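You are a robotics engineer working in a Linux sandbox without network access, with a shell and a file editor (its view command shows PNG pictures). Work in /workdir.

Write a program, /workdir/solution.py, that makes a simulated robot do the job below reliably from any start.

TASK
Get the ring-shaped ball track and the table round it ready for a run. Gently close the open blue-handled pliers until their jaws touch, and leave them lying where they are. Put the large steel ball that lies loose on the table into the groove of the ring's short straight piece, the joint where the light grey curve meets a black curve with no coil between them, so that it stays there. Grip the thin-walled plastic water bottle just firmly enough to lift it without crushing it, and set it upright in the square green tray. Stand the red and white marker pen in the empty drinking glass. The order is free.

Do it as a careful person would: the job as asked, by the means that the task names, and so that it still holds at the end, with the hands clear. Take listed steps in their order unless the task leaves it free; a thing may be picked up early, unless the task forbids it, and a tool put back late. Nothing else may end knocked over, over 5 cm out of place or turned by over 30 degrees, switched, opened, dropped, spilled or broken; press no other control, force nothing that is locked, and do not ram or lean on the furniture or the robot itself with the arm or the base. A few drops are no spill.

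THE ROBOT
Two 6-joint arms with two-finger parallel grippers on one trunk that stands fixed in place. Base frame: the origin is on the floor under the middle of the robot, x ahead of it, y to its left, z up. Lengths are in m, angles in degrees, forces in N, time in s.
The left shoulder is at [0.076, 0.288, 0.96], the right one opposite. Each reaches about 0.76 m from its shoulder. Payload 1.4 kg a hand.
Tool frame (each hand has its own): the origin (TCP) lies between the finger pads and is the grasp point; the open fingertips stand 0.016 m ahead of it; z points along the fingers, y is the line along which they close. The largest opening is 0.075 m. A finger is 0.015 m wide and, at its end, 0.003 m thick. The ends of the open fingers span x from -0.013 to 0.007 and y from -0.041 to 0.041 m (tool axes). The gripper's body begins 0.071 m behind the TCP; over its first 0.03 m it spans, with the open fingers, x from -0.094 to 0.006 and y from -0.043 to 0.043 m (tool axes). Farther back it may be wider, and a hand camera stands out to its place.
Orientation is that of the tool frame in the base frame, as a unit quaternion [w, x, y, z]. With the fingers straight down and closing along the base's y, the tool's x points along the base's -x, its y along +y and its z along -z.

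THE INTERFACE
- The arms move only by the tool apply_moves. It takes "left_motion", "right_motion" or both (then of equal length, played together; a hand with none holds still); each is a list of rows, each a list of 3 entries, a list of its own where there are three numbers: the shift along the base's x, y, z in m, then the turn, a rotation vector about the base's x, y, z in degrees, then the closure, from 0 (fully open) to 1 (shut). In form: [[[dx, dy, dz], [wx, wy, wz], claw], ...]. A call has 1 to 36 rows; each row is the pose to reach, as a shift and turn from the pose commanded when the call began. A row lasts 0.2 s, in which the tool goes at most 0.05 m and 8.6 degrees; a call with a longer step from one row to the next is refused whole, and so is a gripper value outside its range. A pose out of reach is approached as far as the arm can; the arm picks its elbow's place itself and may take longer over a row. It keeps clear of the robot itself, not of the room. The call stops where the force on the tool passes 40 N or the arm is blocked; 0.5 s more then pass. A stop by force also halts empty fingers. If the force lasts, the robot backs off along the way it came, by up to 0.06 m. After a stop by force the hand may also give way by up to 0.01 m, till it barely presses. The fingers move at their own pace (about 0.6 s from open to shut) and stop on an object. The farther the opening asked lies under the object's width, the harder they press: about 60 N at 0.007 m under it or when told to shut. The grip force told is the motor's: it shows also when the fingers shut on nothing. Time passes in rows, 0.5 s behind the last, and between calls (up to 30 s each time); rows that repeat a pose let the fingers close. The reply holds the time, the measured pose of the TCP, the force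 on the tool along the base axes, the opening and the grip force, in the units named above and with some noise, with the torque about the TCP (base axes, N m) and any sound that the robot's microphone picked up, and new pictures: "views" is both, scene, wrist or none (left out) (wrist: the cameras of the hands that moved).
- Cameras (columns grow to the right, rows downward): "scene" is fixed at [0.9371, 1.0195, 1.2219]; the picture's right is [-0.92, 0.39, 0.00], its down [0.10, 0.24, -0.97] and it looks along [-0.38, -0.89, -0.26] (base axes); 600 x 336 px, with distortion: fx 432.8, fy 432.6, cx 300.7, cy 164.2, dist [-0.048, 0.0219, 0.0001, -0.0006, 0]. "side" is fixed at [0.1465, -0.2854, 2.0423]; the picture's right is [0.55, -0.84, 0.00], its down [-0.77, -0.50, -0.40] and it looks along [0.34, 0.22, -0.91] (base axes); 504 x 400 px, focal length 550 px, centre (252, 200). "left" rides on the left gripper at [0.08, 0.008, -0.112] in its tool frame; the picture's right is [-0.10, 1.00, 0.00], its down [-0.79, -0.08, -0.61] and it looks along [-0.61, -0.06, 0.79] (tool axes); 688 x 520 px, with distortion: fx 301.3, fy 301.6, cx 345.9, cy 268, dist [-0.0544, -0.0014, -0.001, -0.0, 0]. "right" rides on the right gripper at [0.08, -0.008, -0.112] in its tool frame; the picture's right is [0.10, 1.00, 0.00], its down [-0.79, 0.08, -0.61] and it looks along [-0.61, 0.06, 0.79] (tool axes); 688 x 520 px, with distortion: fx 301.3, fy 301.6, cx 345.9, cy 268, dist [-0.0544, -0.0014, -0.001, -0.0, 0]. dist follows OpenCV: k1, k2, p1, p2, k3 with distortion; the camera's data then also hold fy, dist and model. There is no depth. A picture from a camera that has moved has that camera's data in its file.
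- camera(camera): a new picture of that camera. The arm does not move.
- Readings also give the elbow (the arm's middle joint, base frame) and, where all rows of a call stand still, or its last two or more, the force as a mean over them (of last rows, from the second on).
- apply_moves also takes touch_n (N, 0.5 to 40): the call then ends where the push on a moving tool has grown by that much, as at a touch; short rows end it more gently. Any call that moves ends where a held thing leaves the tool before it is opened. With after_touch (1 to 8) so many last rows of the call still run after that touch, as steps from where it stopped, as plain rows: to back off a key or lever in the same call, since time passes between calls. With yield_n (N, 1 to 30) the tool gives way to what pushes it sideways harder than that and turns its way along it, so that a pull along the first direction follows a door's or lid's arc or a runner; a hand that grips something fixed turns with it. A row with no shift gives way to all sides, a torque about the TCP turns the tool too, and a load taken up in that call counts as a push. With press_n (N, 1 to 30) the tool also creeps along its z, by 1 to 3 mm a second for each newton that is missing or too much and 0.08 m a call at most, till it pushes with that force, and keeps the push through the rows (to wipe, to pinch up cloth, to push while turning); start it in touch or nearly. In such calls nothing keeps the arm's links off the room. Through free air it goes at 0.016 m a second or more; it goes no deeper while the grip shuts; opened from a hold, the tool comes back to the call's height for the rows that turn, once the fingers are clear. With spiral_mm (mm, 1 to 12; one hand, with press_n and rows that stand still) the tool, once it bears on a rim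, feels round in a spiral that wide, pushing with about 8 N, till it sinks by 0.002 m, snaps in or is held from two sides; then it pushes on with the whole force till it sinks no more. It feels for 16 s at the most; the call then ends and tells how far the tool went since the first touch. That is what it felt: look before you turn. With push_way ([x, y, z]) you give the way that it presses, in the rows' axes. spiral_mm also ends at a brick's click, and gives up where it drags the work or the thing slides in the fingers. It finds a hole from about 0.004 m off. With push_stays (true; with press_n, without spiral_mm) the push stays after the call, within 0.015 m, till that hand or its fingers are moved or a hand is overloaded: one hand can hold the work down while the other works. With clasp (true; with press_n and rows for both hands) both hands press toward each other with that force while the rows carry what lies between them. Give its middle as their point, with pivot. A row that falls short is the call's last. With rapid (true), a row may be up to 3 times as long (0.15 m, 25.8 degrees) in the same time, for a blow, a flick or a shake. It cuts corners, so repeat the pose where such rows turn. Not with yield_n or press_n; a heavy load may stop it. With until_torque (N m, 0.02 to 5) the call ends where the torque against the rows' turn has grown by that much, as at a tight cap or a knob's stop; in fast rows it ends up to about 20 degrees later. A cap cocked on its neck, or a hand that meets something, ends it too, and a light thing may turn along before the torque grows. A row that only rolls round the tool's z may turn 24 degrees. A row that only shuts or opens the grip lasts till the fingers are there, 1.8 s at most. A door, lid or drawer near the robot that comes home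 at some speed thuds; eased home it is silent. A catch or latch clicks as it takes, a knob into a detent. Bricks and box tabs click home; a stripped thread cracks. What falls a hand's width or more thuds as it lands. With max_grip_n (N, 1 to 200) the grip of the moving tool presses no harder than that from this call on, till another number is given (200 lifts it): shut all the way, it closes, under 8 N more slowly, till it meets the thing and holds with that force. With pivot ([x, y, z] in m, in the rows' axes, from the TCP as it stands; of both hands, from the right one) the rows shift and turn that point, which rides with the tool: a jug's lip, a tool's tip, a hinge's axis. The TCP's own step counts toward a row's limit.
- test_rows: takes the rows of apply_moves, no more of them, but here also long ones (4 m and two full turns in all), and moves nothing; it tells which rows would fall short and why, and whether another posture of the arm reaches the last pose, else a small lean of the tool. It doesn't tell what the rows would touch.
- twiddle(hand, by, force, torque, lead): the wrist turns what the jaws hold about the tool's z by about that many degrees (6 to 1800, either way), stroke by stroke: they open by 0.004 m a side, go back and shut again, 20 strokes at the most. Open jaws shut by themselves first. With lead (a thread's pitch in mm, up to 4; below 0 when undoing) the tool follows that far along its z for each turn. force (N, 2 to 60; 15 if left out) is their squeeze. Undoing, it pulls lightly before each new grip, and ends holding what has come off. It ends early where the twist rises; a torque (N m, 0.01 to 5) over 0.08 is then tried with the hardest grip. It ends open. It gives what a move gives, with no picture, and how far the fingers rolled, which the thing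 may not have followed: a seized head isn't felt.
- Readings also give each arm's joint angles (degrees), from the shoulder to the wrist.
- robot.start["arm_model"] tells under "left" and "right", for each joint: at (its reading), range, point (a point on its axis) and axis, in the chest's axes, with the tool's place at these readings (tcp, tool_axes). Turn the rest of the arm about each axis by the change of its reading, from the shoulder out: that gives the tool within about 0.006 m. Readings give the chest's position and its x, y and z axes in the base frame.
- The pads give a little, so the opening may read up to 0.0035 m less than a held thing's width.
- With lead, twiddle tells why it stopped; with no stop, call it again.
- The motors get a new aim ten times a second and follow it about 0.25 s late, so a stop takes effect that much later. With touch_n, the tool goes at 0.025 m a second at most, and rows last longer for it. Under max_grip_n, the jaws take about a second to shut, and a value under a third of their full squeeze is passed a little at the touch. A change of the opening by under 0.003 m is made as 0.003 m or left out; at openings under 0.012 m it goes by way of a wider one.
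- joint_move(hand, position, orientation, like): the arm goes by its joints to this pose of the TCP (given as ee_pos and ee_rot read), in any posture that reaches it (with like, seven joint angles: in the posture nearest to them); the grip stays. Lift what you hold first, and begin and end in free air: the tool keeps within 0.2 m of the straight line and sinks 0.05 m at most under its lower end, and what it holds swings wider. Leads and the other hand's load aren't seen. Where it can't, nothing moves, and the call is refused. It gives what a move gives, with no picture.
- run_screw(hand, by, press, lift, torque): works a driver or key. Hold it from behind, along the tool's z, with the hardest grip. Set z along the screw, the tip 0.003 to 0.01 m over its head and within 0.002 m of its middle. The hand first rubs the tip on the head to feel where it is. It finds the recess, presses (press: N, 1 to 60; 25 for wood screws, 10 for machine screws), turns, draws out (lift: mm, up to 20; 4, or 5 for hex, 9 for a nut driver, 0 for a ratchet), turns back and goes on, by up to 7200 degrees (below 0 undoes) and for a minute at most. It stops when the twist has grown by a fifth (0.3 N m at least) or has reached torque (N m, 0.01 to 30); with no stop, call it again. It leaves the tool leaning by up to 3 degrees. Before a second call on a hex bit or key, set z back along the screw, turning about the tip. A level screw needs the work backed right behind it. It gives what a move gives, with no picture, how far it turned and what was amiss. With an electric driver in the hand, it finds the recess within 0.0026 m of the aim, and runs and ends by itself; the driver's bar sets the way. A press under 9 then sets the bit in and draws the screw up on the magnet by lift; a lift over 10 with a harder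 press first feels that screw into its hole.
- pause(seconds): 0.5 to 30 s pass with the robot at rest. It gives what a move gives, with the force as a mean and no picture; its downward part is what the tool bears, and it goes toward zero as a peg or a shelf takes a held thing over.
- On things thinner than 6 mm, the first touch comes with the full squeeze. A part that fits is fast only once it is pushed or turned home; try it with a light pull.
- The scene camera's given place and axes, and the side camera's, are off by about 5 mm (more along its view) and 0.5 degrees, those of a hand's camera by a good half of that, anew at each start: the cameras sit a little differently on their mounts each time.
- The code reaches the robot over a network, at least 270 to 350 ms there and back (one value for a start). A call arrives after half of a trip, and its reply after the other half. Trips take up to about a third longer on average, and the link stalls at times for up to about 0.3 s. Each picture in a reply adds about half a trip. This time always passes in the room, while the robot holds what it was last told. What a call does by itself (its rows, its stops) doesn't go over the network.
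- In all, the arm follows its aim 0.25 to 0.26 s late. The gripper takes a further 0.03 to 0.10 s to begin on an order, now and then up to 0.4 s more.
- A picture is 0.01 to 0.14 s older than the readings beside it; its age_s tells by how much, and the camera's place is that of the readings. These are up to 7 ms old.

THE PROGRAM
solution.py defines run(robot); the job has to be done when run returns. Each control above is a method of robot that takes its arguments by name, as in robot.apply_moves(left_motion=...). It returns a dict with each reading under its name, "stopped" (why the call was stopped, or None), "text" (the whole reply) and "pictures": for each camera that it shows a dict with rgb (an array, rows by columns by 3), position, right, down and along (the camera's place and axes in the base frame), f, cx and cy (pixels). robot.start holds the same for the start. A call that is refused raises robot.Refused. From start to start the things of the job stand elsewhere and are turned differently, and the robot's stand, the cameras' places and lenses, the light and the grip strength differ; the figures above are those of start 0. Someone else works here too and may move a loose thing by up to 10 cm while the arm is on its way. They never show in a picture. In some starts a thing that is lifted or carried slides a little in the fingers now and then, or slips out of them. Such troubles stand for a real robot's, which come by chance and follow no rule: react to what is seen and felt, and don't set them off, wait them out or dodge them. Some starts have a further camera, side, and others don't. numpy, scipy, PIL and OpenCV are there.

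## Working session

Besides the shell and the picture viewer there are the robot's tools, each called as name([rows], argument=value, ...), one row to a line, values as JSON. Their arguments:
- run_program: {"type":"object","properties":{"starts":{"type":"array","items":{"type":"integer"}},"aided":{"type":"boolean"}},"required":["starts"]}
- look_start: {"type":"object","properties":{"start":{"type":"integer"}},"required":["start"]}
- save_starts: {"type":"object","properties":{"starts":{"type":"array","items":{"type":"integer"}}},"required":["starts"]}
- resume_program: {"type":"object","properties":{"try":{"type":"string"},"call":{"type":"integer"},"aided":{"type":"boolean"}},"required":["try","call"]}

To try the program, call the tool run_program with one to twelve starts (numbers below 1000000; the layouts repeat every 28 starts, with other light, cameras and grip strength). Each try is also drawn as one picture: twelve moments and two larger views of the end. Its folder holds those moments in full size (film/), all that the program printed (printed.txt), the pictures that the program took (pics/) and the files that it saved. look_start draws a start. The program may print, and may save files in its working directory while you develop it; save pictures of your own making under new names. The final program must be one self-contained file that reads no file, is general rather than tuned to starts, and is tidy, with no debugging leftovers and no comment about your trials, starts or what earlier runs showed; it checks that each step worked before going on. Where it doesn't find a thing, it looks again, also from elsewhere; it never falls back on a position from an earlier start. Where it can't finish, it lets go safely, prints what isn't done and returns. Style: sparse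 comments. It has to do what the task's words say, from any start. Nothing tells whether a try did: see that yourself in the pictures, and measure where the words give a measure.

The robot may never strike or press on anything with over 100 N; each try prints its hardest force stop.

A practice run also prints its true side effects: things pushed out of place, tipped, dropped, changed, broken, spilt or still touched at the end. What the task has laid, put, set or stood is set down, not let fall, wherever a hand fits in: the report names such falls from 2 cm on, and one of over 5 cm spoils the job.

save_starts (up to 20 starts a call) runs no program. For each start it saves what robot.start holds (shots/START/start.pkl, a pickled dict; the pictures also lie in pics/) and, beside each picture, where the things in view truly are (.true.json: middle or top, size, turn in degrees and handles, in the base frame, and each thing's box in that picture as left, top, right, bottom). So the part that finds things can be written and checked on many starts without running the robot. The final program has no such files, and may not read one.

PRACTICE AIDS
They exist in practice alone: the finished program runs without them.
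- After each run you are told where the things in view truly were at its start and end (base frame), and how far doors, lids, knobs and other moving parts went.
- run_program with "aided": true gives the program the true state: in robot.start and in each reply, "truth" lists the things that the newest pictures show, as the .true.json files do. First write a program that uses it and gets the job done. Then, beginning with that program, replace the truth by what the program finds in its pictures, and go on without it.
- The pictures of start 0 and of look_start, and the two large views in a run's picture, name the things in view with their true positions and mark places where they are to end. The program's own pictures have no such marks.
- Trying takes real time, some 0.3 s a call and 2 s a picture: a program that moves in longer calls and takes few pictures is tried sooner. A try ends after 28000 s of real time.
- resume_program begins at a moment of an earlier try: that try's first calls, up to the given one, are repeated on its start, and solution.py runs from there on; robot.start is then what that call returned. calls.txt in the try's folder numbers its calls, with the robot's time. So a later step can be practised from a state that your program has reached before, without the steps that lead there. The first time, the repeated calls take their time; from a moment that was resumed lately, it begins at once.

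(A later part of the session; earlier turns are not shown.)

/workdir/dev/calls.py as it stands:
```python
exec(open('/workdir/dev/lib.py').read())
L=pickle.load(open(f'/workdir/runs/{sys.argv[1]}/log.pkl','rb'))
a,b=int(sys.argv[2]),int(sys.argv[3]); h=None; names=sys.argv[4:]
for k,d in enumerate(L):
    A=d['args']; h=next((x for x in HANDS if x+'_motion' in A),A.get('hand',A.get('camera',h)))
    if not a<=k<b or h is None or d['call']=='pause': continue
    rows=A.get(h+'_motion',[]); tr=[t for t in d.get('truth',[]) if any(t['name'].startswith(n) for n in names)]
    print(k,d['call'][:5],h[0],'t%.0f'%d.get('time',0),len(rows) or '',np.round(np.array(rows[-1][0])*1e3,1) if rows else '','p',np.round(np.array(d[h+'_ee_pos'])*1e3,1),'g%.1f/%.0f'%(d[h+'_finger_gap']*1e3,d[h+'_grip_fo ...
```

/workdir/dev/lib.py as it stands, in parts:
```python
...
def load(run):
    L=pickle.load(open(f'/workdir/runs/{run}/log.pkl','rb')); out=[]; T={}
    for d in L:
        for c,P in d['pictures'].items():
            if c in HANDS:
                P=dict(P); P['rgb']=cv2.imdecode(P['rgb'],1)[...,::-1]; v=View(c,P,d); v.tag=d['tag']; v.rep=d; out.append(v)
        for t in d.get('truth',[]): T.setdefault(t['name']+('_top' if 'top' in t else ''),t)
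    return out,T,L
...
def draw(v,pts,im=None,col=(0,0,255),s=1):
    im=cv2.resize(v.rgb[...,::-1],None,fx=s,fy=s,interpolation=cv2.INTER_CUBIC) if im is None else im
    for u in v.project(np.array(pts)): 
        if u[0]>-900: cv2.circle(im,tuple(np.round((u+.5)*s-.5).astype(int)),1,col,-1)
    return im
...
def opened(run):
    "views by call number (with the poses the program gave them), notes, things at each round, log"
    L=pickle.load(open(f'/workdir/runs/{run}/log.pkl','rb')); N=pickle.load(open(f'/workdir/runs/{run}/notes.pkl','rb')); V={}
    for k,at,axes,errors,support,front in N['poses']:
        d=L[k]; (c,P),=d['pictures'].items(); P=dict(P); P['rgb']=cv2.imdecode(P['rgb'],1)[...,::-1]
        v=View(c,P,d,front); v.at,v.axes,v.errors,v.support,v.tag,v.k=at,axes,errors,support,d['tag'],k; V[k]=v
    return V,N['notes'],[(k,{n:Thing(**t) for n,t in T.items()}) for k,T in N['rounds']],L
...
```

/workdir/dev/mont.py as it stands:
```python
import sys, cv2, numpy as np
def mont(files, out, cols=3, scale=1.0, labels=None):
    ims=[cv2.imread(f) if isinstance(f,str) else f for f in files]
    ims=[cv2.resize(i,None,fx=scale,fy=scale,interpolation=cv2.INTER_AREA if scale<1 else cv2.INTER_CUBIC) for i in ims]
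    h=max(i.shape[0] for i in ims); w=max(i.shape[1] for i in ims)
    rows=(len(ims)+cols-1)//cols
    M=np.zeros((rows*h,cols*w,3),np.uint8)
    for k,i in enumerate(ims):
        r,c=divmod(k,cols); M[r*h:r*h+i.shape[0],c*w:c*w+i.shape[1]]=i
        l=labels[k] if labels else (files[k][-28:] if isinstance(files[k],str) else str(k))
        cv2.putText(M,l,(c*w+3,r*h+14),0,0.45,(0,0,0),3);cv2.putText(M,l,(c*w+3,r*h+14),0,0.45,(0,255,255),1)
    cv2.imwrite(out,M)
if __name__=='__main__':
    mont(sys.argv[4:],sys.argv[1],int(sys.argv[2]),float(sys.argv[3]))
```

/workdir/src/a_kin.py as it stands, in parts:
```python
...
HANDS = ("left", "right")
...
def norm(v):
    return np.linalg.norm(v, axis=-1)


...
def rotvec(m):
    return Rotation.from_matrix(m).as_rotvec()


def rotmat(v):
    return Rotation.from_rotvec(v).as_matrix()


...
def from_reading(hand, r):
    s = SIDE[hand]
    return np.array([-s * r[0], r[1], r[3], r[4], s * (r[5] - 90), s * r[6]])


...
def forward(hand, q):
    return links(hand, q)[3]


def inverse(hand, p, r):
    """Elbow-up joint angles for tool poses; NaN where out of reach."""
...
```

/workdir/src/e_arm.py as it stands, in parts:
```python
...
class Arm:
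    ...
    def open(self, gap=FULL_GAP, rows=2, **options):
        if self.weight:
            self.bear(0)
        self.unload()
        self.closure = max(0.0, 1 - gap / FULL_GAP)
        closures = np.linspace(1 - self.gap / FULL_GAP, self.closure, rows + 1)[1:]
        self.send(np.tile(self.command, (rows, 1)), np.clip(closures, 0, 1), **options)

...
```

View /tmp/m.png

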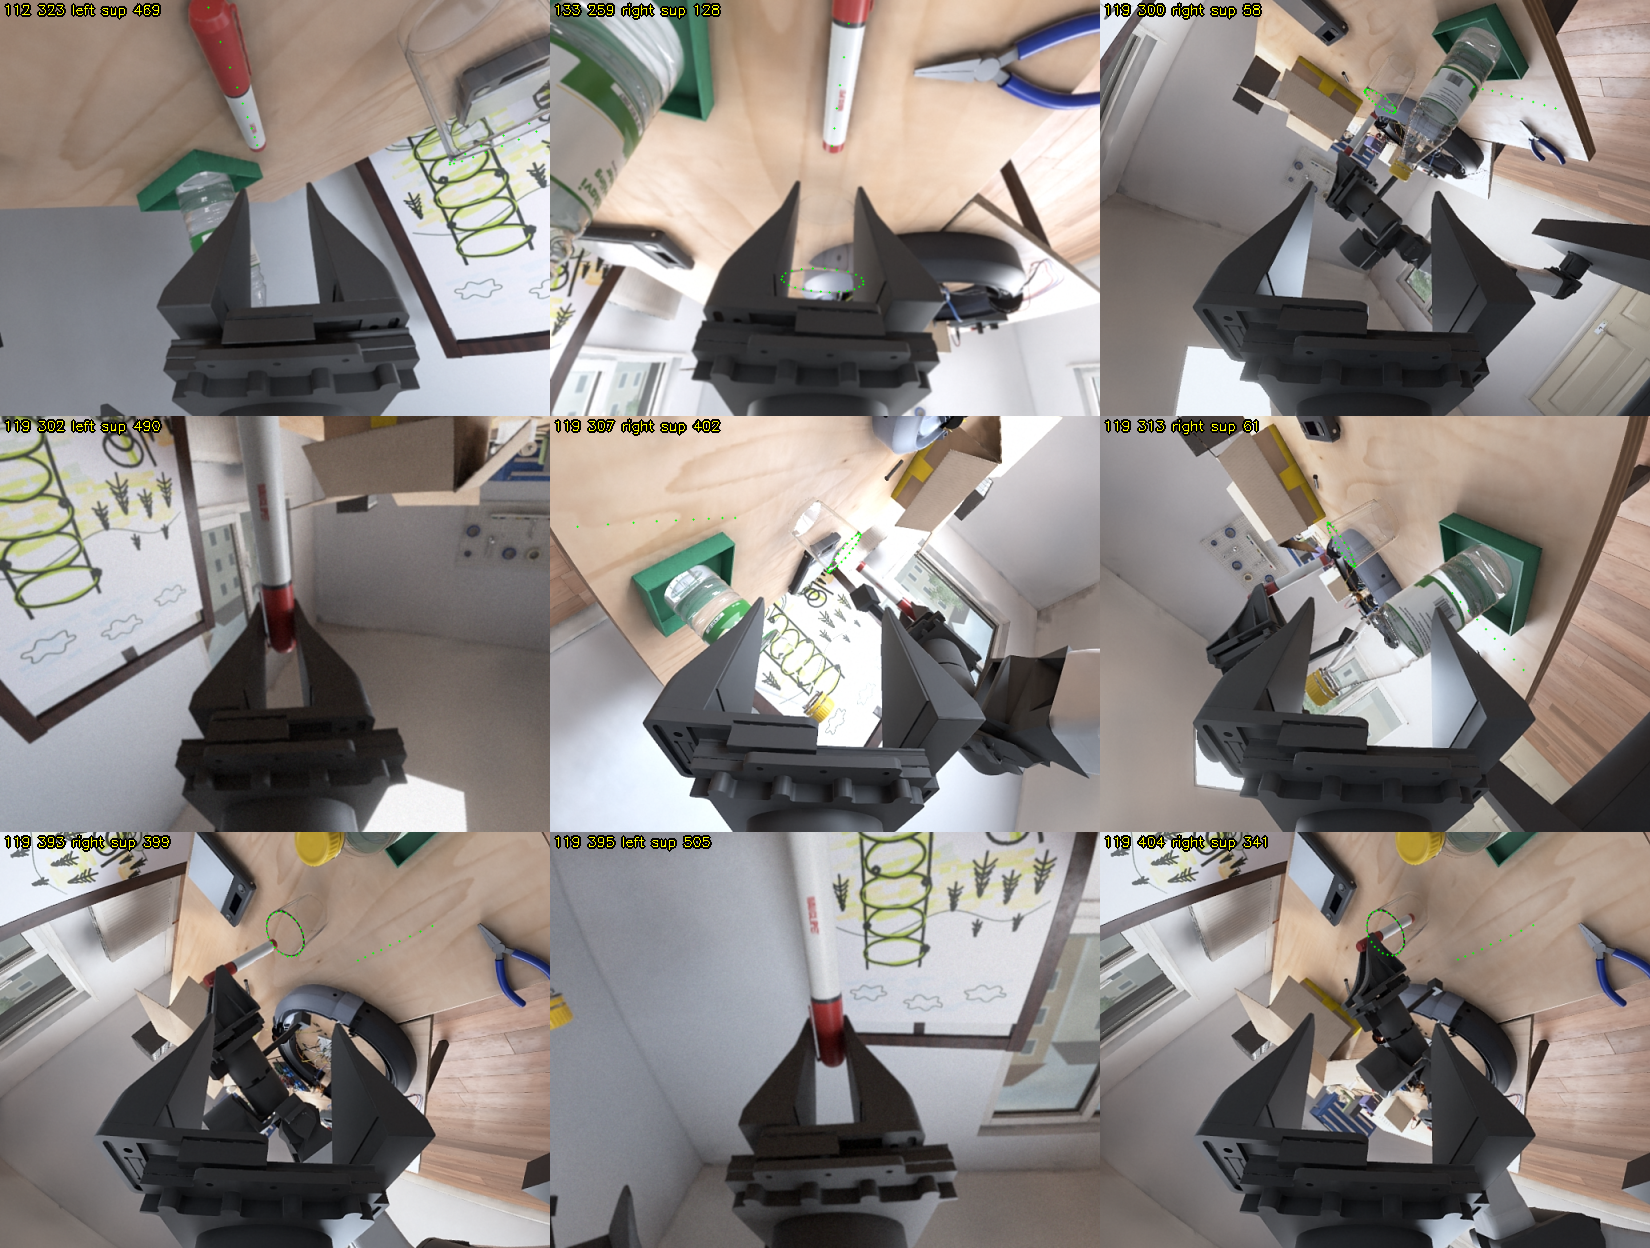

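```bash
cd /workdir; export OMP_NUM_THREADS=1; python3 dev/calls.py 015_start115 186 232 water | cut -c1-230; echo; python3 dev/calls.py 015_start115 392 412 water | cut -c1-200; python3 - <<'E'
exec(open('/workdir/dev/lib.py').read())
V,N,R,L=opened('015_start115')
for k in (212,213,214,215,216,217,401,402): print(k,from_reading('right',L[k]['right_joint angles']),L[k]['right_wrist_torque'])
print(L[217]['text'][-500:])
E
```

```text
186 apply r t451 22 [ 396.9  245.1 -119.8] p [ 710.6 -153.1  917.1] g74.9/0 F [-6 -1  2]  [([0.798, -0.12, 0.856], 0)] 
187 apply l t456 20 [ 152.1 -426.7   17.8] p [ 466.3  -29.7 1055.1] g74.9/0 F [-2  1  2]  [([0.798, -0.12, 0.856], 0)] 
189 camer r t0   p [ 710.7 -152.6  917.4] g74.9/0 F [-5 -1  1]  [([0.798, -0.12, 0.856], 0)] 
191 camer l t0   p [ 466.2  -29.7 1054.8] g74.9/0 F [0 0 1]  [([0.798, -0.12, 0.856], 0)] 
192 apply r t463 6 [23.2 13.8 -3.2] p [ 733.8 -138.8  918.4] g74.9/0 F [-6 -1  2]  [([0.798, -0.12, 0.856], 0)] 
195 apply r t467 2 [-0.9  4.2 -0.9] p [ 733.6 -134.7  916.4] g74.9/0 F [-7 -2  2]  [([0.798, -0.12, 0.856], 0)] 
198 camer l t0   p [ 466.2  -29.8 1054.2] g74.9/0 F [-1  0  1]  [([0.798, -0.12, 0.856], 0)] 
199 apply r t472 6 [21.7  9.5 -1.2] p [ 755.1 -124.8  913.2] g74.9/0 F [-8 -2  2]  [([0.798, -0.12, 0.856], 0)] 
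201 apply r t475 4 [ 1.3  2.5 19.2] p [ 756.3 -121.8  922.1] g74.9/0 F [-3 -1  2]  [([0.798, -0.12, 0.856], 0)] 
203 apply r t478 3 [  0.2  -7.5 -13.5] p [ 757.3 -125.1  919.6] g74.9/0 F [8 1 0]  [([0.798, -0.12, 0.856], 0)] 
206 apply r t482 3 [-1.7  5.6  6.6] p [ 755.9 -122.5  919.4] g74.9/0 F [ 1  1 -1]  [([0.798, -0.12, 0.856], 0)] 
209 camer l t0   p [ 466.1  -30.1 1053.6] g74.9/0 F [-1  2  1]  [([0.798, -0.12, 0.856], 0)] 
210 apply r t487 6 [19.   9.6 -9.3] p [ 774.2 -115.3  919.1] g74.9/0 F [-15  -2   3]  [([0.798, -0.12, 0.856], 0)] 
213 apply r t491 2 [-0.9  3.9 -1.2] p [ 774.1 -112.6  920.1] g74.9/0 F [-7 -3  2]  [([0.798, -0.12, 0.856], 0)] 
215 apply r t495 4 [0. 0. 0.] p [ 775.  -113.   920.4] g62.7/10 F [-4 -1  1]  [([0.797, -0.118, 0.857], 1)] 
216 apply r t497 4 [0. 0. 0.] p [ 775.  -113.   920.4] g62.7/10 F [-4 -1  1]  [([0.797, -0.118, 0.857], 1)] 
217 apply r t500 12 [ 5.7  1.3 39.1] p [ 777.3 -112.9  921.4] g62.7/9 F [10  2  0] stopped in row 12 (right hand): the arm was blocked; the commanded pose is now the measured one [([0.797, -0.117, 0.857], 1)] 
218 apply l t502 4 [0. 0. 0.] p [ 466.2  -29.8 1053. ] g74.9/0 F [-1  0 -1]  [([0.797, -0.117, 0.857], 1)] 
219 apply r t504 6 [-2.2 -0.2 48.5] p [ 768.9 -115.   926.3] g62.7/9 F [10  2 -5]  [([0.787, -0.12, 0.857], 1)] 
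220 apply r t507 10 [  2.3   4.4 -27.2] p [ 771.5 -111.7  922.9] g62.7/9 F [ 5  0 -2]  [([0.791, -0.117, 0.857], 1)] 
222 apply r t510 3 [-0.  -1.8  9.7] p [ 773.3 -111.9  924.6] g62.7/9 F [11  2 -3]  [([0.794, -0.116, 0.857], 2)] 
224 apply r t513 3 [-1.  -0.5  1.5] p [ 772.1 -113.1  921.9] g62.7/9 F [3 1 0] stopped in row 3 (right hand): the arm was blocked; the commanded pose is now the measured one [([0.792, -0.117, 0.857], 1)] 
225 apply r t515 4 [0. 0. 0.] p [ 771.6 -113.2  921.5] g74.5/0 F [-2 -1  1]  [([0.791, -0.116, 0.856], 0)] 
226 apply r t518 10 [-58.1 -39.1   4.4] p [ 713.3 -149.7  917.5] g74.5/0 F [ 6  2 -2]  [([0.791, -0.116, 0.856], 0)] 
227 apply l t522 20 [-148.6  426.9  -13.5] p [ 318.3  396.2 1035.4] g74.9/0 F [ 0  0 -2]  [([0.791, -0.116, 0.856], 0)] 
228 apply r t528 23 [-398.9 -244.1  107.2] p [ 318.  -395.5 1034.9] g74.5/0 F [ 3 -1  1]  [([0.791, -0.116, 0.856], 0)] 
229 joint l t529   p [ 317.9  394.4 1034.5] g74.9/0 F [0 1 2]  [([0.791, -0.116, 0.856], 0)] 
230 joint r t530   p [ 318.4 -393.8 1032. ] g74.5/0 F [ 2 -2  1]  [([0.791, -0.116, 0.856], 0)] 
231 apply l t535 20 [ 176.8 -110.4   10.4] p [ 491.5  284.6 1042.5] g74.9/0 F [-5  3 -3]  [([0.791, -0.116, 0.856], 0)] 

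392 apply l t944 24 [ 197.4 -514.   -15.3] p [ 512.4 -116.8 1021.9] g74.9/0 F [-2  2  1]  [([0.766, -0.121, 0.856], 0)] 
394 camer r t0   p [ 716.7 -185.1  900.9] g74.9/0 F [-8 -1  2]  [([0.766, -0.121, 0.856], 0)] 
396 camer l t0   p [ 512.4 -116.9 1021.9] g74.9/0 F [-1  2  0]  [([0.766, -0.121, 0.856], 0)] 
397 apply r t950 6 [18.4 17.9 -0.6] p [ 731.6 -167.6  895.6] g74.9/0 F [-15   0   3]  [([0.766, -0.121, 0.856], 0)] 
401 camer l t0   p [ 512.3 -117.1 1021.8] g74.9/0 F [-1  2  0]  [([0.766, -0.121, 0.856], 0)] 
402 apply r t957 6 [ 8.8 23.7  0.3] p [ 732.6 -146.6  875.2] g74.9/0 F [-2  0 -1] stopped in row 6 (right hand): the force on the tool passed its limit at 40 N (the readings are from after the stop); 
403 apply l t958 4 [0. 0. 0.] p [ 512.6 -116.8 1022. ] g74.9/0 F [-1  0  1]  [([0.766, -0.121, 0.856], 0)] 
404 apply r t960 4 [0. 0. 0.] p [ 730.3 -146.9  859.8] g74.9/0 F [ 7  1 -4]  [([0.766, -0.121, 0.856], 0)] 
405 apply r t962 8 [-15.7 -45.   27.9] p [ 721.2 -188.7  908. ] g74.9/0 F [16 -1 -4]  [([0.766, -0.121, 0.856], 0)] 
406 apply l t968 24 [-197.3  511.9   14.4] p [ 316.4  395.4 1035.4] g74.9/0 F [2 2 0]  [([0.766, -0.121, 0.856], 0)] 
407 apply r t972 14 [-101.5 -137.9   76.6] p [ 617.8 -324.3  982.9] g74.9/0 F [ 8 -1  0]  [([0.766, -0.121, 0.856], 0)] 
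408 apply r t976 14 [-300.3  -67.1   52.7] p [ 322.  -394.3 1041.1] g74.9/0 F [2 0 1]  [([0.766, -0.121, 0.856], 0)] 
409 apply r t977 2 [-9.5  4.5 -9.7] p [ 308.6 -390.7 1032.4] g74.9/0 F [0 0 0]  [([0.766, -0.121, 0.856], 0)] 
410 joint l t978   p [ 317.2  394.2 1034.5] g74.9/0 F [0 1 1]  [([0.766, -0.121, 0.856], 0)] 
411 apply r t979 2 [18.9 -8.1  6.7] p [ 323.7 -397.9 1039.6] g74.9/0 F [-4  2 -3]  [([0.766, -0.121, 0.856], 0)] 
212 [ 11.1  68.5  52.8 -27.2  16.2   2.8] [-0.01, -0.07, 0.05]
213 [ 11.2  68.6  52.5 -26.8  16.5   2.8] [0.04, -0.06, -0.03]
214 [ 11.2  68.6  52.5 -26.8  16.5   2.8] [0.0, -0.06, -0.01]
215 [ 11.2  68.8  51.9 -26.4  16.4   2.8] [-0.02, -0.05, 0.0]
216 [ 11.2  68.8  51.9 -26.4  16.4   2.8] [0.02, 0.01, -0.01]
217 [ 11.1  69.4  50.7 -26.1  16.5   2.6] [0.04, 0.09, 0.01]
401 [ -0.5  73.1  45.  -16.2  61.   18.7] [0.01, -0.11, 0.04]
402 [  1.4  77.2  40.5 -13.5  59.6  17.1] [-0.33, 0.42, -0.06]
t_wrist_force: [9.7, 1.6, -0.3]
right_wrist_torque: [0.04, 0.09, 0.01]
right_finger_gap: 0.0627
right_grip_force: 9.0
right_joint angles: [11.1, 69.4, 0.0, 50.7, -26.1, 73.5, -2.6]
right_elbow: [0.3221, -0.2481, 1.0532]
right joints allow a turn about the tool's z of: [120.0, -110.0]
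chest position: [-0.0001, -0.0, 0.9599]
chest axes: [[1.0, 0.0, 0.0], [0.0, 1.0, 0.0], [0.0, 0.0, 1.0]]
stops so far: 1
stopped in row 12 (right hand): the arm was blocked; the commanded pose is now the measured one
```

View /workdir/runs/015_start115/film.png

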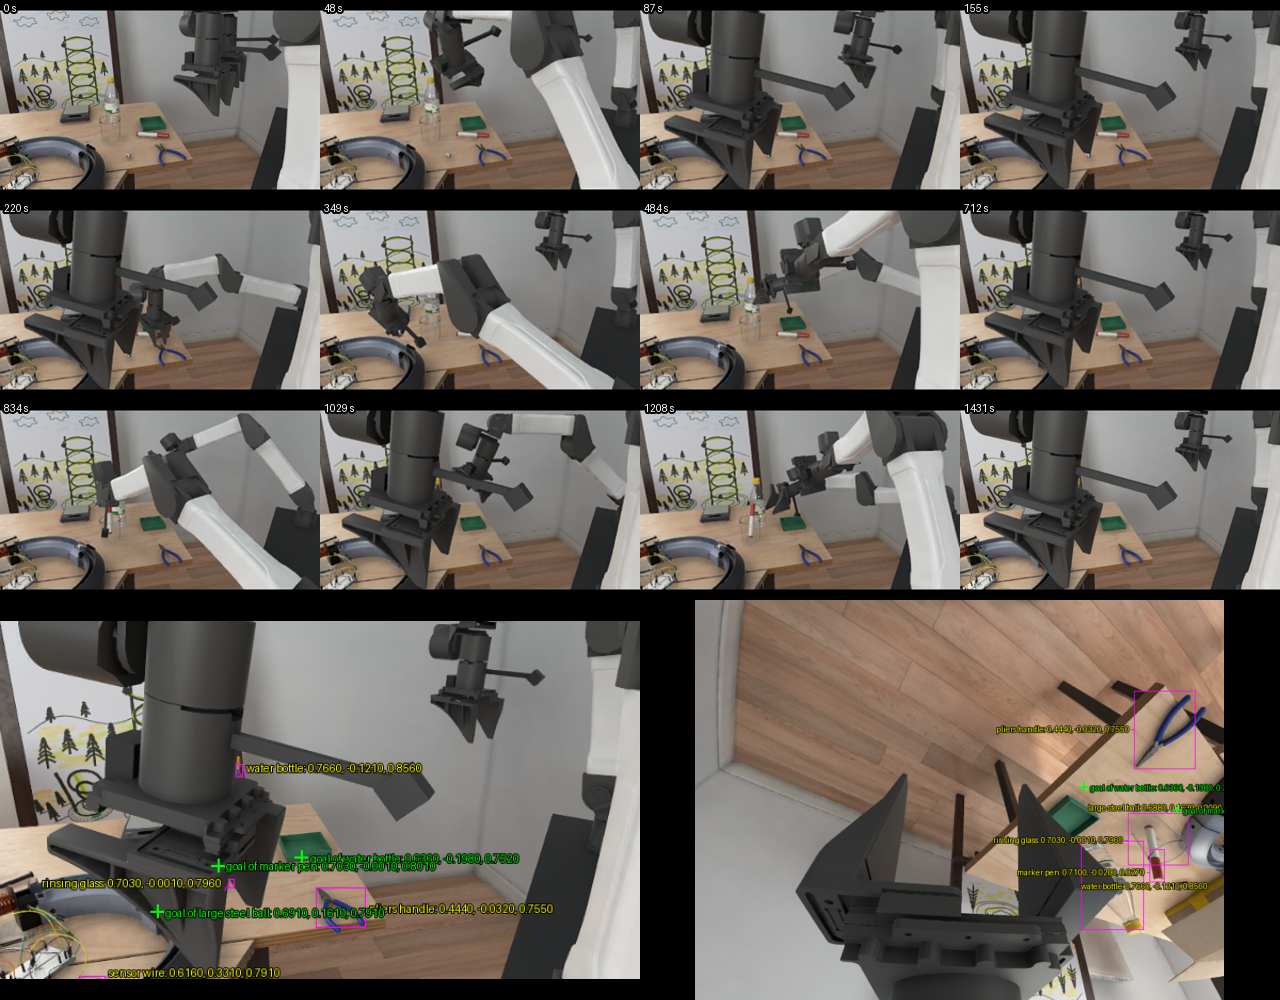

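```bash
cd /workdir; export OMP_NUM_THREADS=1; cat > dev/leads.py <<'E'
exec(open('/workdir/dev/lib.py').read())
run,a,b=sys.argv[1],int(sys.argv[2]),int(sys.argv[3])
L=pickle.load(open(f'/workdir/runs/{run}/log.pkl','rb')); cmd={h:from_reading(h,L[0][h+'_joint angles']) for h in HANDS}
for k,d in enumerate(L):
    A=d['args']
    if d['call']=='joint_move': cmd[A['hand']]=from_reading(A['hand'],A['like'])
    for h in HANDS:
        if h+'_motion' in A:
            s,w,c=A[h+'_motion'][-1]; p,r=forward(h,cmd[h]); cmd[h]=inverse(h,p+s,rotmat(np.radians(w))@r); q=from_reading(h,d[h+'_joint angles'])
            (pc,rc),(pm,rm)=forward(h,cmd[h]),forward(h,q)
            if a<=k<b and (len(sys.argv)<5 or h[0]==sys.argv[4]): print(k,h[0],len(A[h+'_motion']),'shift',np.round(np.array(s)*1e3),'q',np.round(q,1),'lead',np.round(cmd[h]-q,1),'mm %.0f deg %.1f'%(norm(pc-pm)*1e3,np.degrees(norm(rotvec(rc@rm.T)))),'F',np.round(d[h+'_wrist_force']),(d.get('stopped') or '')[30:55])
            if d.get('stopped'): cmd[h]=q
E
python3 dev/leads.py 015_start115 210 225 r; python3 dev/leads.py 015_start115 270 290 r;  python3 dev/leads.py 015_start115 388 406 r; echo; python3 dev/leads.py 015_start119 204 226 r; python3 - <<'E'
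exec(open('/workdir/dev/lib.py').read())
V,N,R,L=opened('015_start115')
for r in L[402]['args']['right_motion']: print(np.round(np.array(r[0])*1e3,1),np.round(r[1],2))
print(L[402]['text'][-420:])
E
```

```text
210 r 6 shift [19. 10. -9.] q [ 11.1  68.5  52.9 -27.2  16.2   2.7] lead [ 0.2  1.  -0.9  0.6 -0.2 -0.2] mm 8 deg 0.8 F [-15.  -2.   3.] 
213 r 2 shift [-1.  4. -1.] q [ 11.2  68.6  52.5 -26.8  16.5   2.8] lead [ 0.2  1.3 -1.2  0.9  0.4 -0.4] mm 10 deg 1.3 F [-7. -3.  2.] 
215 r 4 shift [0. 0. 0.] q [ 11.2  68.8  51.9 -26.4  16.4   2.8] lead [ 0.2  1.1 -0.6  0.5  0.5 -0.4] mm 11 deg 1.4 F [-4. -1.  1.] 
216 r 4 shift [0. 0. 0.] q [ 11.2  68.8  51.9 -26.4  16.4   2.8] lead [ 0.2  1.1 -0.6  0.5  0.5 -0.4] mm 11 deg 1.4 F [-4. -1.  1.] 
217 r 12 shift [ 6.  1. 39.] q [ 11.1  69.4  50.7 -26.1  16.5   2.6] lead [ 0.3 -1.  -0.4 -3.   0.5 -0.2] mm 28 deg 4.3 F [10.  2. -0.] : the arm was blocked; th
219 r 6 shift [-2. -0. 48.] q [ 11.2  66.3  51.3 -18.7  16.1   2.9] lead [ 0.1 -1.9 -1.6 -1.7 -0.1  0.2] mm 45 deg 5.3 F [10.  2. -5.] 
220 r 10 shift [  2.   4. -27.] q [ 11.3  67.7  51.3 -22.2  16.6   2.8] lead [ 0.   0.2 -1.4 -2.9  0.4 -0.2] mm 21 deg 4.0 F [ 5.  0. -2.] 
222 r 3 shift [-0. -2. 10.] q [ 11.2  68.   52.4 -25.7  16.6   2.7] lead [ 0.2 -1.2 -0.9 -1.6 -0.5 -0.1] mm 29 deg 3.7 F [11.  2. -3.] 
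224 r 3 shift [-1. -1.  1.] q [ 11.3  67.7  52.3 -23.9  16.1   2.7] lead [ 0.1 -1.6 -1.1 -1.  -0.3  0.3] mm 33 deg 3.8 F [3. 1. 0.]  the arm was blocked; the
270 r 3 shift [ 2. -4. 15.] q [ 19.8  66.6  55.3 -27.4 -21.3  -7.5] lead [-0.2 -0.1  0.2 -0.4 -0.2  0.2] mm 3 deg 0.5 F [-3. -1.  0.] 
272 r 3 shift [ -3.   5. -15.] q [ 20.   67.1  55.7 -28.5 -21.3  -7.8] lead [ 0.   0.3  0.8 -0.4 -0.2  0. ] mm 9 deg 0.7 F [ 0. -0.  1.] 
274 r 4 shift [0. 0. 0.] q [ 20.   67.1  55.7 -28.6 -21.6  -7.7] lead [ 0.   0.3  0.8 -0.3  0.1 -0.1] mm 9 deg 0.7 F [-0. -0.  1.] 
275 r 4 shift [0. 0. 0.] q [ 20.   67.1  55.7 -28.6 -21.6  -7.7] lead [ 0.   0.3  0.8 -0.3  0.1 -0.1] mm 9 deg 0.7 F [1. 0. 0.] 
276 r 12 shift [ 5.  2. 38.] q [ 20.1  66.8  56.3 -29.4 -21.7  -7.6] lead [-0.1 -0.8 -0.8 -2.7  0.2 -0.2] mm 28 deg 4.4 F [-12.  -4.  -0.] 
277 r 12 shift [-1. -0. 61.] q [ 20.   64.5  55.  -21.  -21.6  -7.8] lead [ 0.  -3.5 -1.8 -6.1  0.1 -0. ] mm 82 deg 11.3 F [ 2.  1. -1.] : the arm was blocked; th
279 r 9 shift [ 8. -1. 68.] q [ 19.8  63.8  52.7 -18.5 -21.1  -7.4] lead [-0.2 -2.7 -0.  -4.3  0.1  0.1] mm 51 deg 7.0 F [ 2.  1. -1.]  the arm was blocked; the
280 r 12 shift [ -7.  -2. -37.] q [ 19.8  64.5  54.2 -18.3 -20.9  -7.3] lead [ 0.   0.7 -0.6  2.9 -0.1 -0.1] mm 16 deg 3.1 F [ 8.  3. -0.] 
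281 r 4 shift [0. 0. 0.] q [ 19.7  64.4  54.6 -18.7 -20.9  -7. ] lead [ 0.1  0.8 -1.   3.3 -0.1 -0.4] mm 15 deg 3.1 F [ 2.  2. -0.] 
284 r 14 shift [-288.  -62.  167.] q [ 15.2   5.2  82.5  45.1   0.2 -24.1] lead [-0.4  0.6  2.6  1.2  1.6  1.3] mm 26 deg 4.7 F [5. 2. 4.] 
285 r 12 shift [-156. -224.  -51.] q [-20.3  -0.7  89.7  77.4   0.4  -0.7] lead [-0.   0.7  3.8 -0.9 -0.7  1.1] mm 22 deg 3.9 F [ 6. -0.  4.] 
286 r 2 shift [ -3.   2. -13.] q [-20.   -0.9  92.2  76.7  -0.2  -0.3] lead [ 0.2  1.7  3.6 -1.2 -0.5  1.4] mm 23 deg 4.4 F [-2.  1. -2.] 
389 r 17 shift [-180. -375.  -21.] q [-19.7  -0.2  91.8  76.3  -0.1  -0.3] lead [-0.6 -0.4  0.3 -0.1 -0.4  0.8] mm 5 deg 0.6 F [ 4. -0.  3.] 
390 r 14 shift [298.  78. -62.] q [-10.8  34.4  73.4  27.5  32.5  10.6] lead [ 0.2  0.8 -0.4 -0.6  0.6  0.5] mm 5 deg 1.0 F [-10.   3.  -1.] 
391 r 14 shift [102. 136. -76.] q [ -2.4  67.6  55.5 -20.3  63.5  21. ] lead [ 0.2  0.7 -0.5  0.6  0.5  0.2] mm 6 deg 0.9 F [-16.   0.   2.] 
397 r 6 shift [18. 18. -1.] q [ -0.5  73.   45.6 -16.3  61.   18.7] lead [ 0.2  0.9 -1.6  0.6 -0.2 -0.3] mm 3 deg 0.2 F [-15.  -0.   3.] 
402 r 6 shift [ 9. 24.  0.] q [  1.4  77.2  40.5 -13.5  59.6  17.1] lead [ 0.5  1.9 -6.6  1.7 -0.5 -0.5] mm 22 deg 2.6 F [-2. -0. -1.]  the force on the tool pa
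404 r 4 shift [0. 0. 0.] q [  1.4  78.6  40.  -12.5  59.5  17.1] lead [ 0.  -1.4  0.5 -1.   0.1 -0. ] mm 15 deg 1.9 F [ 7.  1. -4.] 
405 r 8 shift [-16. -45.  28.] q [ -2.6  68.1  53.1 -18.8  63.5  21.1] lead [-0.4 -0.8  2.2 -0.4  0.2 -0.1] mm 7 deg 1.0 F [16. -1. -4.] 

204 r 5 shift [18. 10.  1.] q [  9.4  80.1  37.2 -16.3  20.9   3. ] lead [ 0.2  1.2 -1.6  1.  -0.3 -0.2] mm 7 deg 0.7 F [-8. -2.  2.] 
206 r 4 shift [0. 0. 0.] q [  9.4  80.8  35.3 -14.9  20.8   2.9] lead [ 0.2  0.5  0.3 -0.4 -0.2 -0.1] mm 8 deg 0.5 F [2. 0. 1.] 
207 r 4 shift [0. 0. 0.] q [  9.4  80.8  35.3 -14.9  20.8   2.9] lead [ 0.2  0.5  0.3 -0.4 -0.2 -0.1] mm 8 deg 0.5 F [ 1. -0.  1.] 
208 r 12 shift [ 8.  2. 38.] q [  9.5  80.9  35.7 -16.4  20.7   2.7] lead [ 0.1 -1.  -1.1 -1.9  0.1  0.1] mm 30 deg 4.0 F [-4. -1. -3.] 
209 r 11 shift [-1. -0. 52.] q [  9.5  77.   36.3 -10.9  20.6   2.7] lead [ 0.1 -2.8 -1.4 -3.   0.2  0.1] mm 59 deg 7.1 F [-3. -1. -5.] 
211 r 4 shift [ 1.  1. 18.] q [  9.5  76.1  35.7 -11.5  20.8   2.8] lead [ 0.1 -2.7 -1.  -3.7  0.3  0. ] mm 58 deg 7.4 F [-7. -2. -4.] 
215 r 23 shift [-212.   -7.  -31.] q [ 13.8  32.1 123.  -53.   16.5   2.4] lead [ 0.1 -1.8 -0.2 -4.4 -0.3 -0.4] mm 36 deg 6.3 F [ 4.  0. -4.] 
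218 r 6 shift [ -2.   0. -24.] q [ 13.8  34.4 123.6 -56.7  16.5   2.1] lead [ 0.2 -0.3 -0.1 -4.6 -0.3 -0.4] mm 22 deg 4.9 F [1. 1. 1.] 
220 r 8 shift [  3.   1. -27.] q [ 13.9  39.7 123.2 -62.5  16.5   2.1] lead [ 0.2 -0.  -0.7 -3.1 -0.4 -0.5] mm 19 deg 3.7 F [-4. -1.  1.] 
222 r 3 shift [-3. -1. -7.] q [ 13.9  40.  123.2 -63.2  16.2   1.7] lead [ 0.1 -0.  -0.3 -2.  -0.2 -0.2] mm 11 deg 2.3 F [-2. -1.  1.] 
224 r 12 shift [-10.  -3. -26.] q [ 13.9  40.2 123.3 -63.5  16.2   1.6] lead [ 0.1  0.8  0.3  1.4 -0.3 -0.1] mm 16 deg 2.6 F [0. 0. 3.] 
[ 0.5  1.8 -0.3] [0.04 0.1  0.02]
[ 1.7  6.3 -1.1] [0.14 0.33 0.08]
[ 3.7 12.1 -1.2] [0.27 0.49 0.15]
[ 6.1 17.7 -0.5] [0.39 0.47 0.23]
[ 8. 22.  0.] [0.48 0.46 0.28]
[ 8.8 23.7  0.3] [0.52 0.45 0.31]
.4, -17.1]
right_elbow: [0.3372, -0.293, 1.018]
right joints allow a turn about the tool's z of: [20.0, -100.0]
chest position: [-0.0002, -0.0, 0.9599]
chest axes: [[1.0, 0.0, 0.0001], [0.0, 1.0, 0.0], [-0.0001, 0.0, 1.0]]
stops so far: 5, the hardest at 40 N
stopped in row 6 (right hand): the force on the tool passed its limit at 40 N (the readings are from after the stop); the commanded pose is now the measured one
```

```bash
cd /workdir; export OMP_NUM_THREADS=1; for r in "436 448" "490 503" "545 558"; do python3 dev/leads.py 015_start115 $r r; echo; done; cat > /tmp/b.py <<'E'
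exec(open('/workdir/dev/lib.py').read())
V,N,R,L=opened('015_start115'); ims=[];lab=[]
for k in (394,401,189,209):
    v=V[k]; ims.append(draw(v,v.in_front[:,:3],col=(0,255,0))); lab.append(f'{k} {v.hand} {v.support}'); print(k,v.errors[:6])
mont(ims,'/tmp/m.png',2,1,lab)
E
python3 /tmp/b.py
```

```text
440 r 6 shift [16. 19.  0.] q [ -0.6  73.   45.4 -16.2  61.4  18.9] lead [ 0.3  1.  -1.7  0.7 -0.4 -0.7] mm 4 deg 0.7 F [-15.  -0.   2.] 
445 r 6 shift [ 9. 23. -3.] q [  1.4  78.7  40.2 -13.8  59.4  16.5] lead [ 0.5  0.8 -6.9  2.4 -0.5 -0.3] mm 35 deg 3.5 F [-1. -0. -2.]  the force on the tool pa
447 r 4 shift [0. 0. 0.] q [  1.4  78.8  40.2 -13.9  59.4  16.5] lead [ 0.  -0.1  0.   0.1 -0.   0. ] mm 1 deg 0.0 F [ 3.  0. -2.] 

490 r 3 shift [ 0.  5. 14.] q [ -0.6  72.9  43.8 -15.8  61.3  18.3] lead [ 0.2 -0.5  0.4 -0.8  0.2 -0.1] mm 6 deg 0.9 F [-8. -0. -0.] 
492 r 4 shift [ -3.   1. -18.] q [ -0.5  73.4  43.6 -16.   61.3  18.7] lead [ 0.2  0.   1.4 -0.4  0.2  0.1] mm 10 deg 1.0 F [-2. -0.  2.] 
494 r 2 shift [-2.  0. -1.] q [ -0.5  74.2  45.3 -15.6  61.3  18.7] lead [ 0.3 -1.2  0.4 -0.5  0.1  0. ] mm 13 deg 1.4 F [16.  0. -3.] 
497 r 4 shift [ 5. -4. 20.] q [ -0.5  72.1  44.1 -16.1  61.3  18.6] lead [-0.1  0.   0.2 -0.2  0.1  0.1] mm 1 deg 0.1 F [-17.   1.   2.] 
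500 r 7 shift [  9.  25. -18.] q [  1.2  77.8  40.5 -13.9  59.5  16.8] lead [ 0.6  1.3 -6.6  1.1 -0.6 -0.7] mm 31 deg 3.6 F [-1.  1. -2.]  the force on the tool pa
502 r 4 shift [0. 0. 0.] q [  1.2  78.   40.1 -13.6  59.5  16.8] lead [ 0.  -0.2  0.4 -0.3 -0.  -0. ] mm 0 deg 0.1 F [ 4.  1. -4.] 

545 r 2 shift [-1. -0.  6.] q [ -0.4  72.8  45.6 -15.5  61.1  18.8] lead [-0.  -0.8 -0.2 -0.4  0.3  0.1] mm 12 deg 1.6 F [18. -0. -3.] 
548 r 3 shift [ 2.  1. -5.] q [ -0.4  71.9  44.7 -15.9  61.1  18.8] lead [ 0.   1.5 -0.8 -0.3  0.4 -0.5] mm 10 deg 0.9 F [-10.   0.   1.] 
550 r 3 shift [ -1.  -0. -14.] q [ -0.4  74.   43.7 -16.7  61.2  18.1] lead [-0.   0.7 -0.1  0.7  0.5  0. ] mm 10 deg 1.4 F [-1. -1.  2.] 
555 r 6 shift [11. 21.  6.] q [  1.3  77.5  40.2 -14.3  59.2  17. ] lead [ 0.3  1.6 -6.5  2.6 -0.2 -0.1] mm 22 deg 2.2 F [ 7.  0. -3.]  the force on the tool pa
557 r 4 shift [0. 0. 0.] q [  1.3  78.6  39.9 -14.1  59.2  17. ] lead [ 0.  -1.1  0.3 -0.2  0.   0. ] mm 11 deg 1.0 F [14.  0. -4.] 

394 [ 0.015   0.2812 -1.0331 10.9255  2.3511  2.1473]
401 [ 0.0424  0.0135  0.6182  0.7714  0.4913 -3.2052]
189 [-0.1893  0.3051 -1.0226 10.9543  1.9027  2.3819]
209 [ 0.0281 -0.022   0.6004  0.7648  0.6999 -3.0788]
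```

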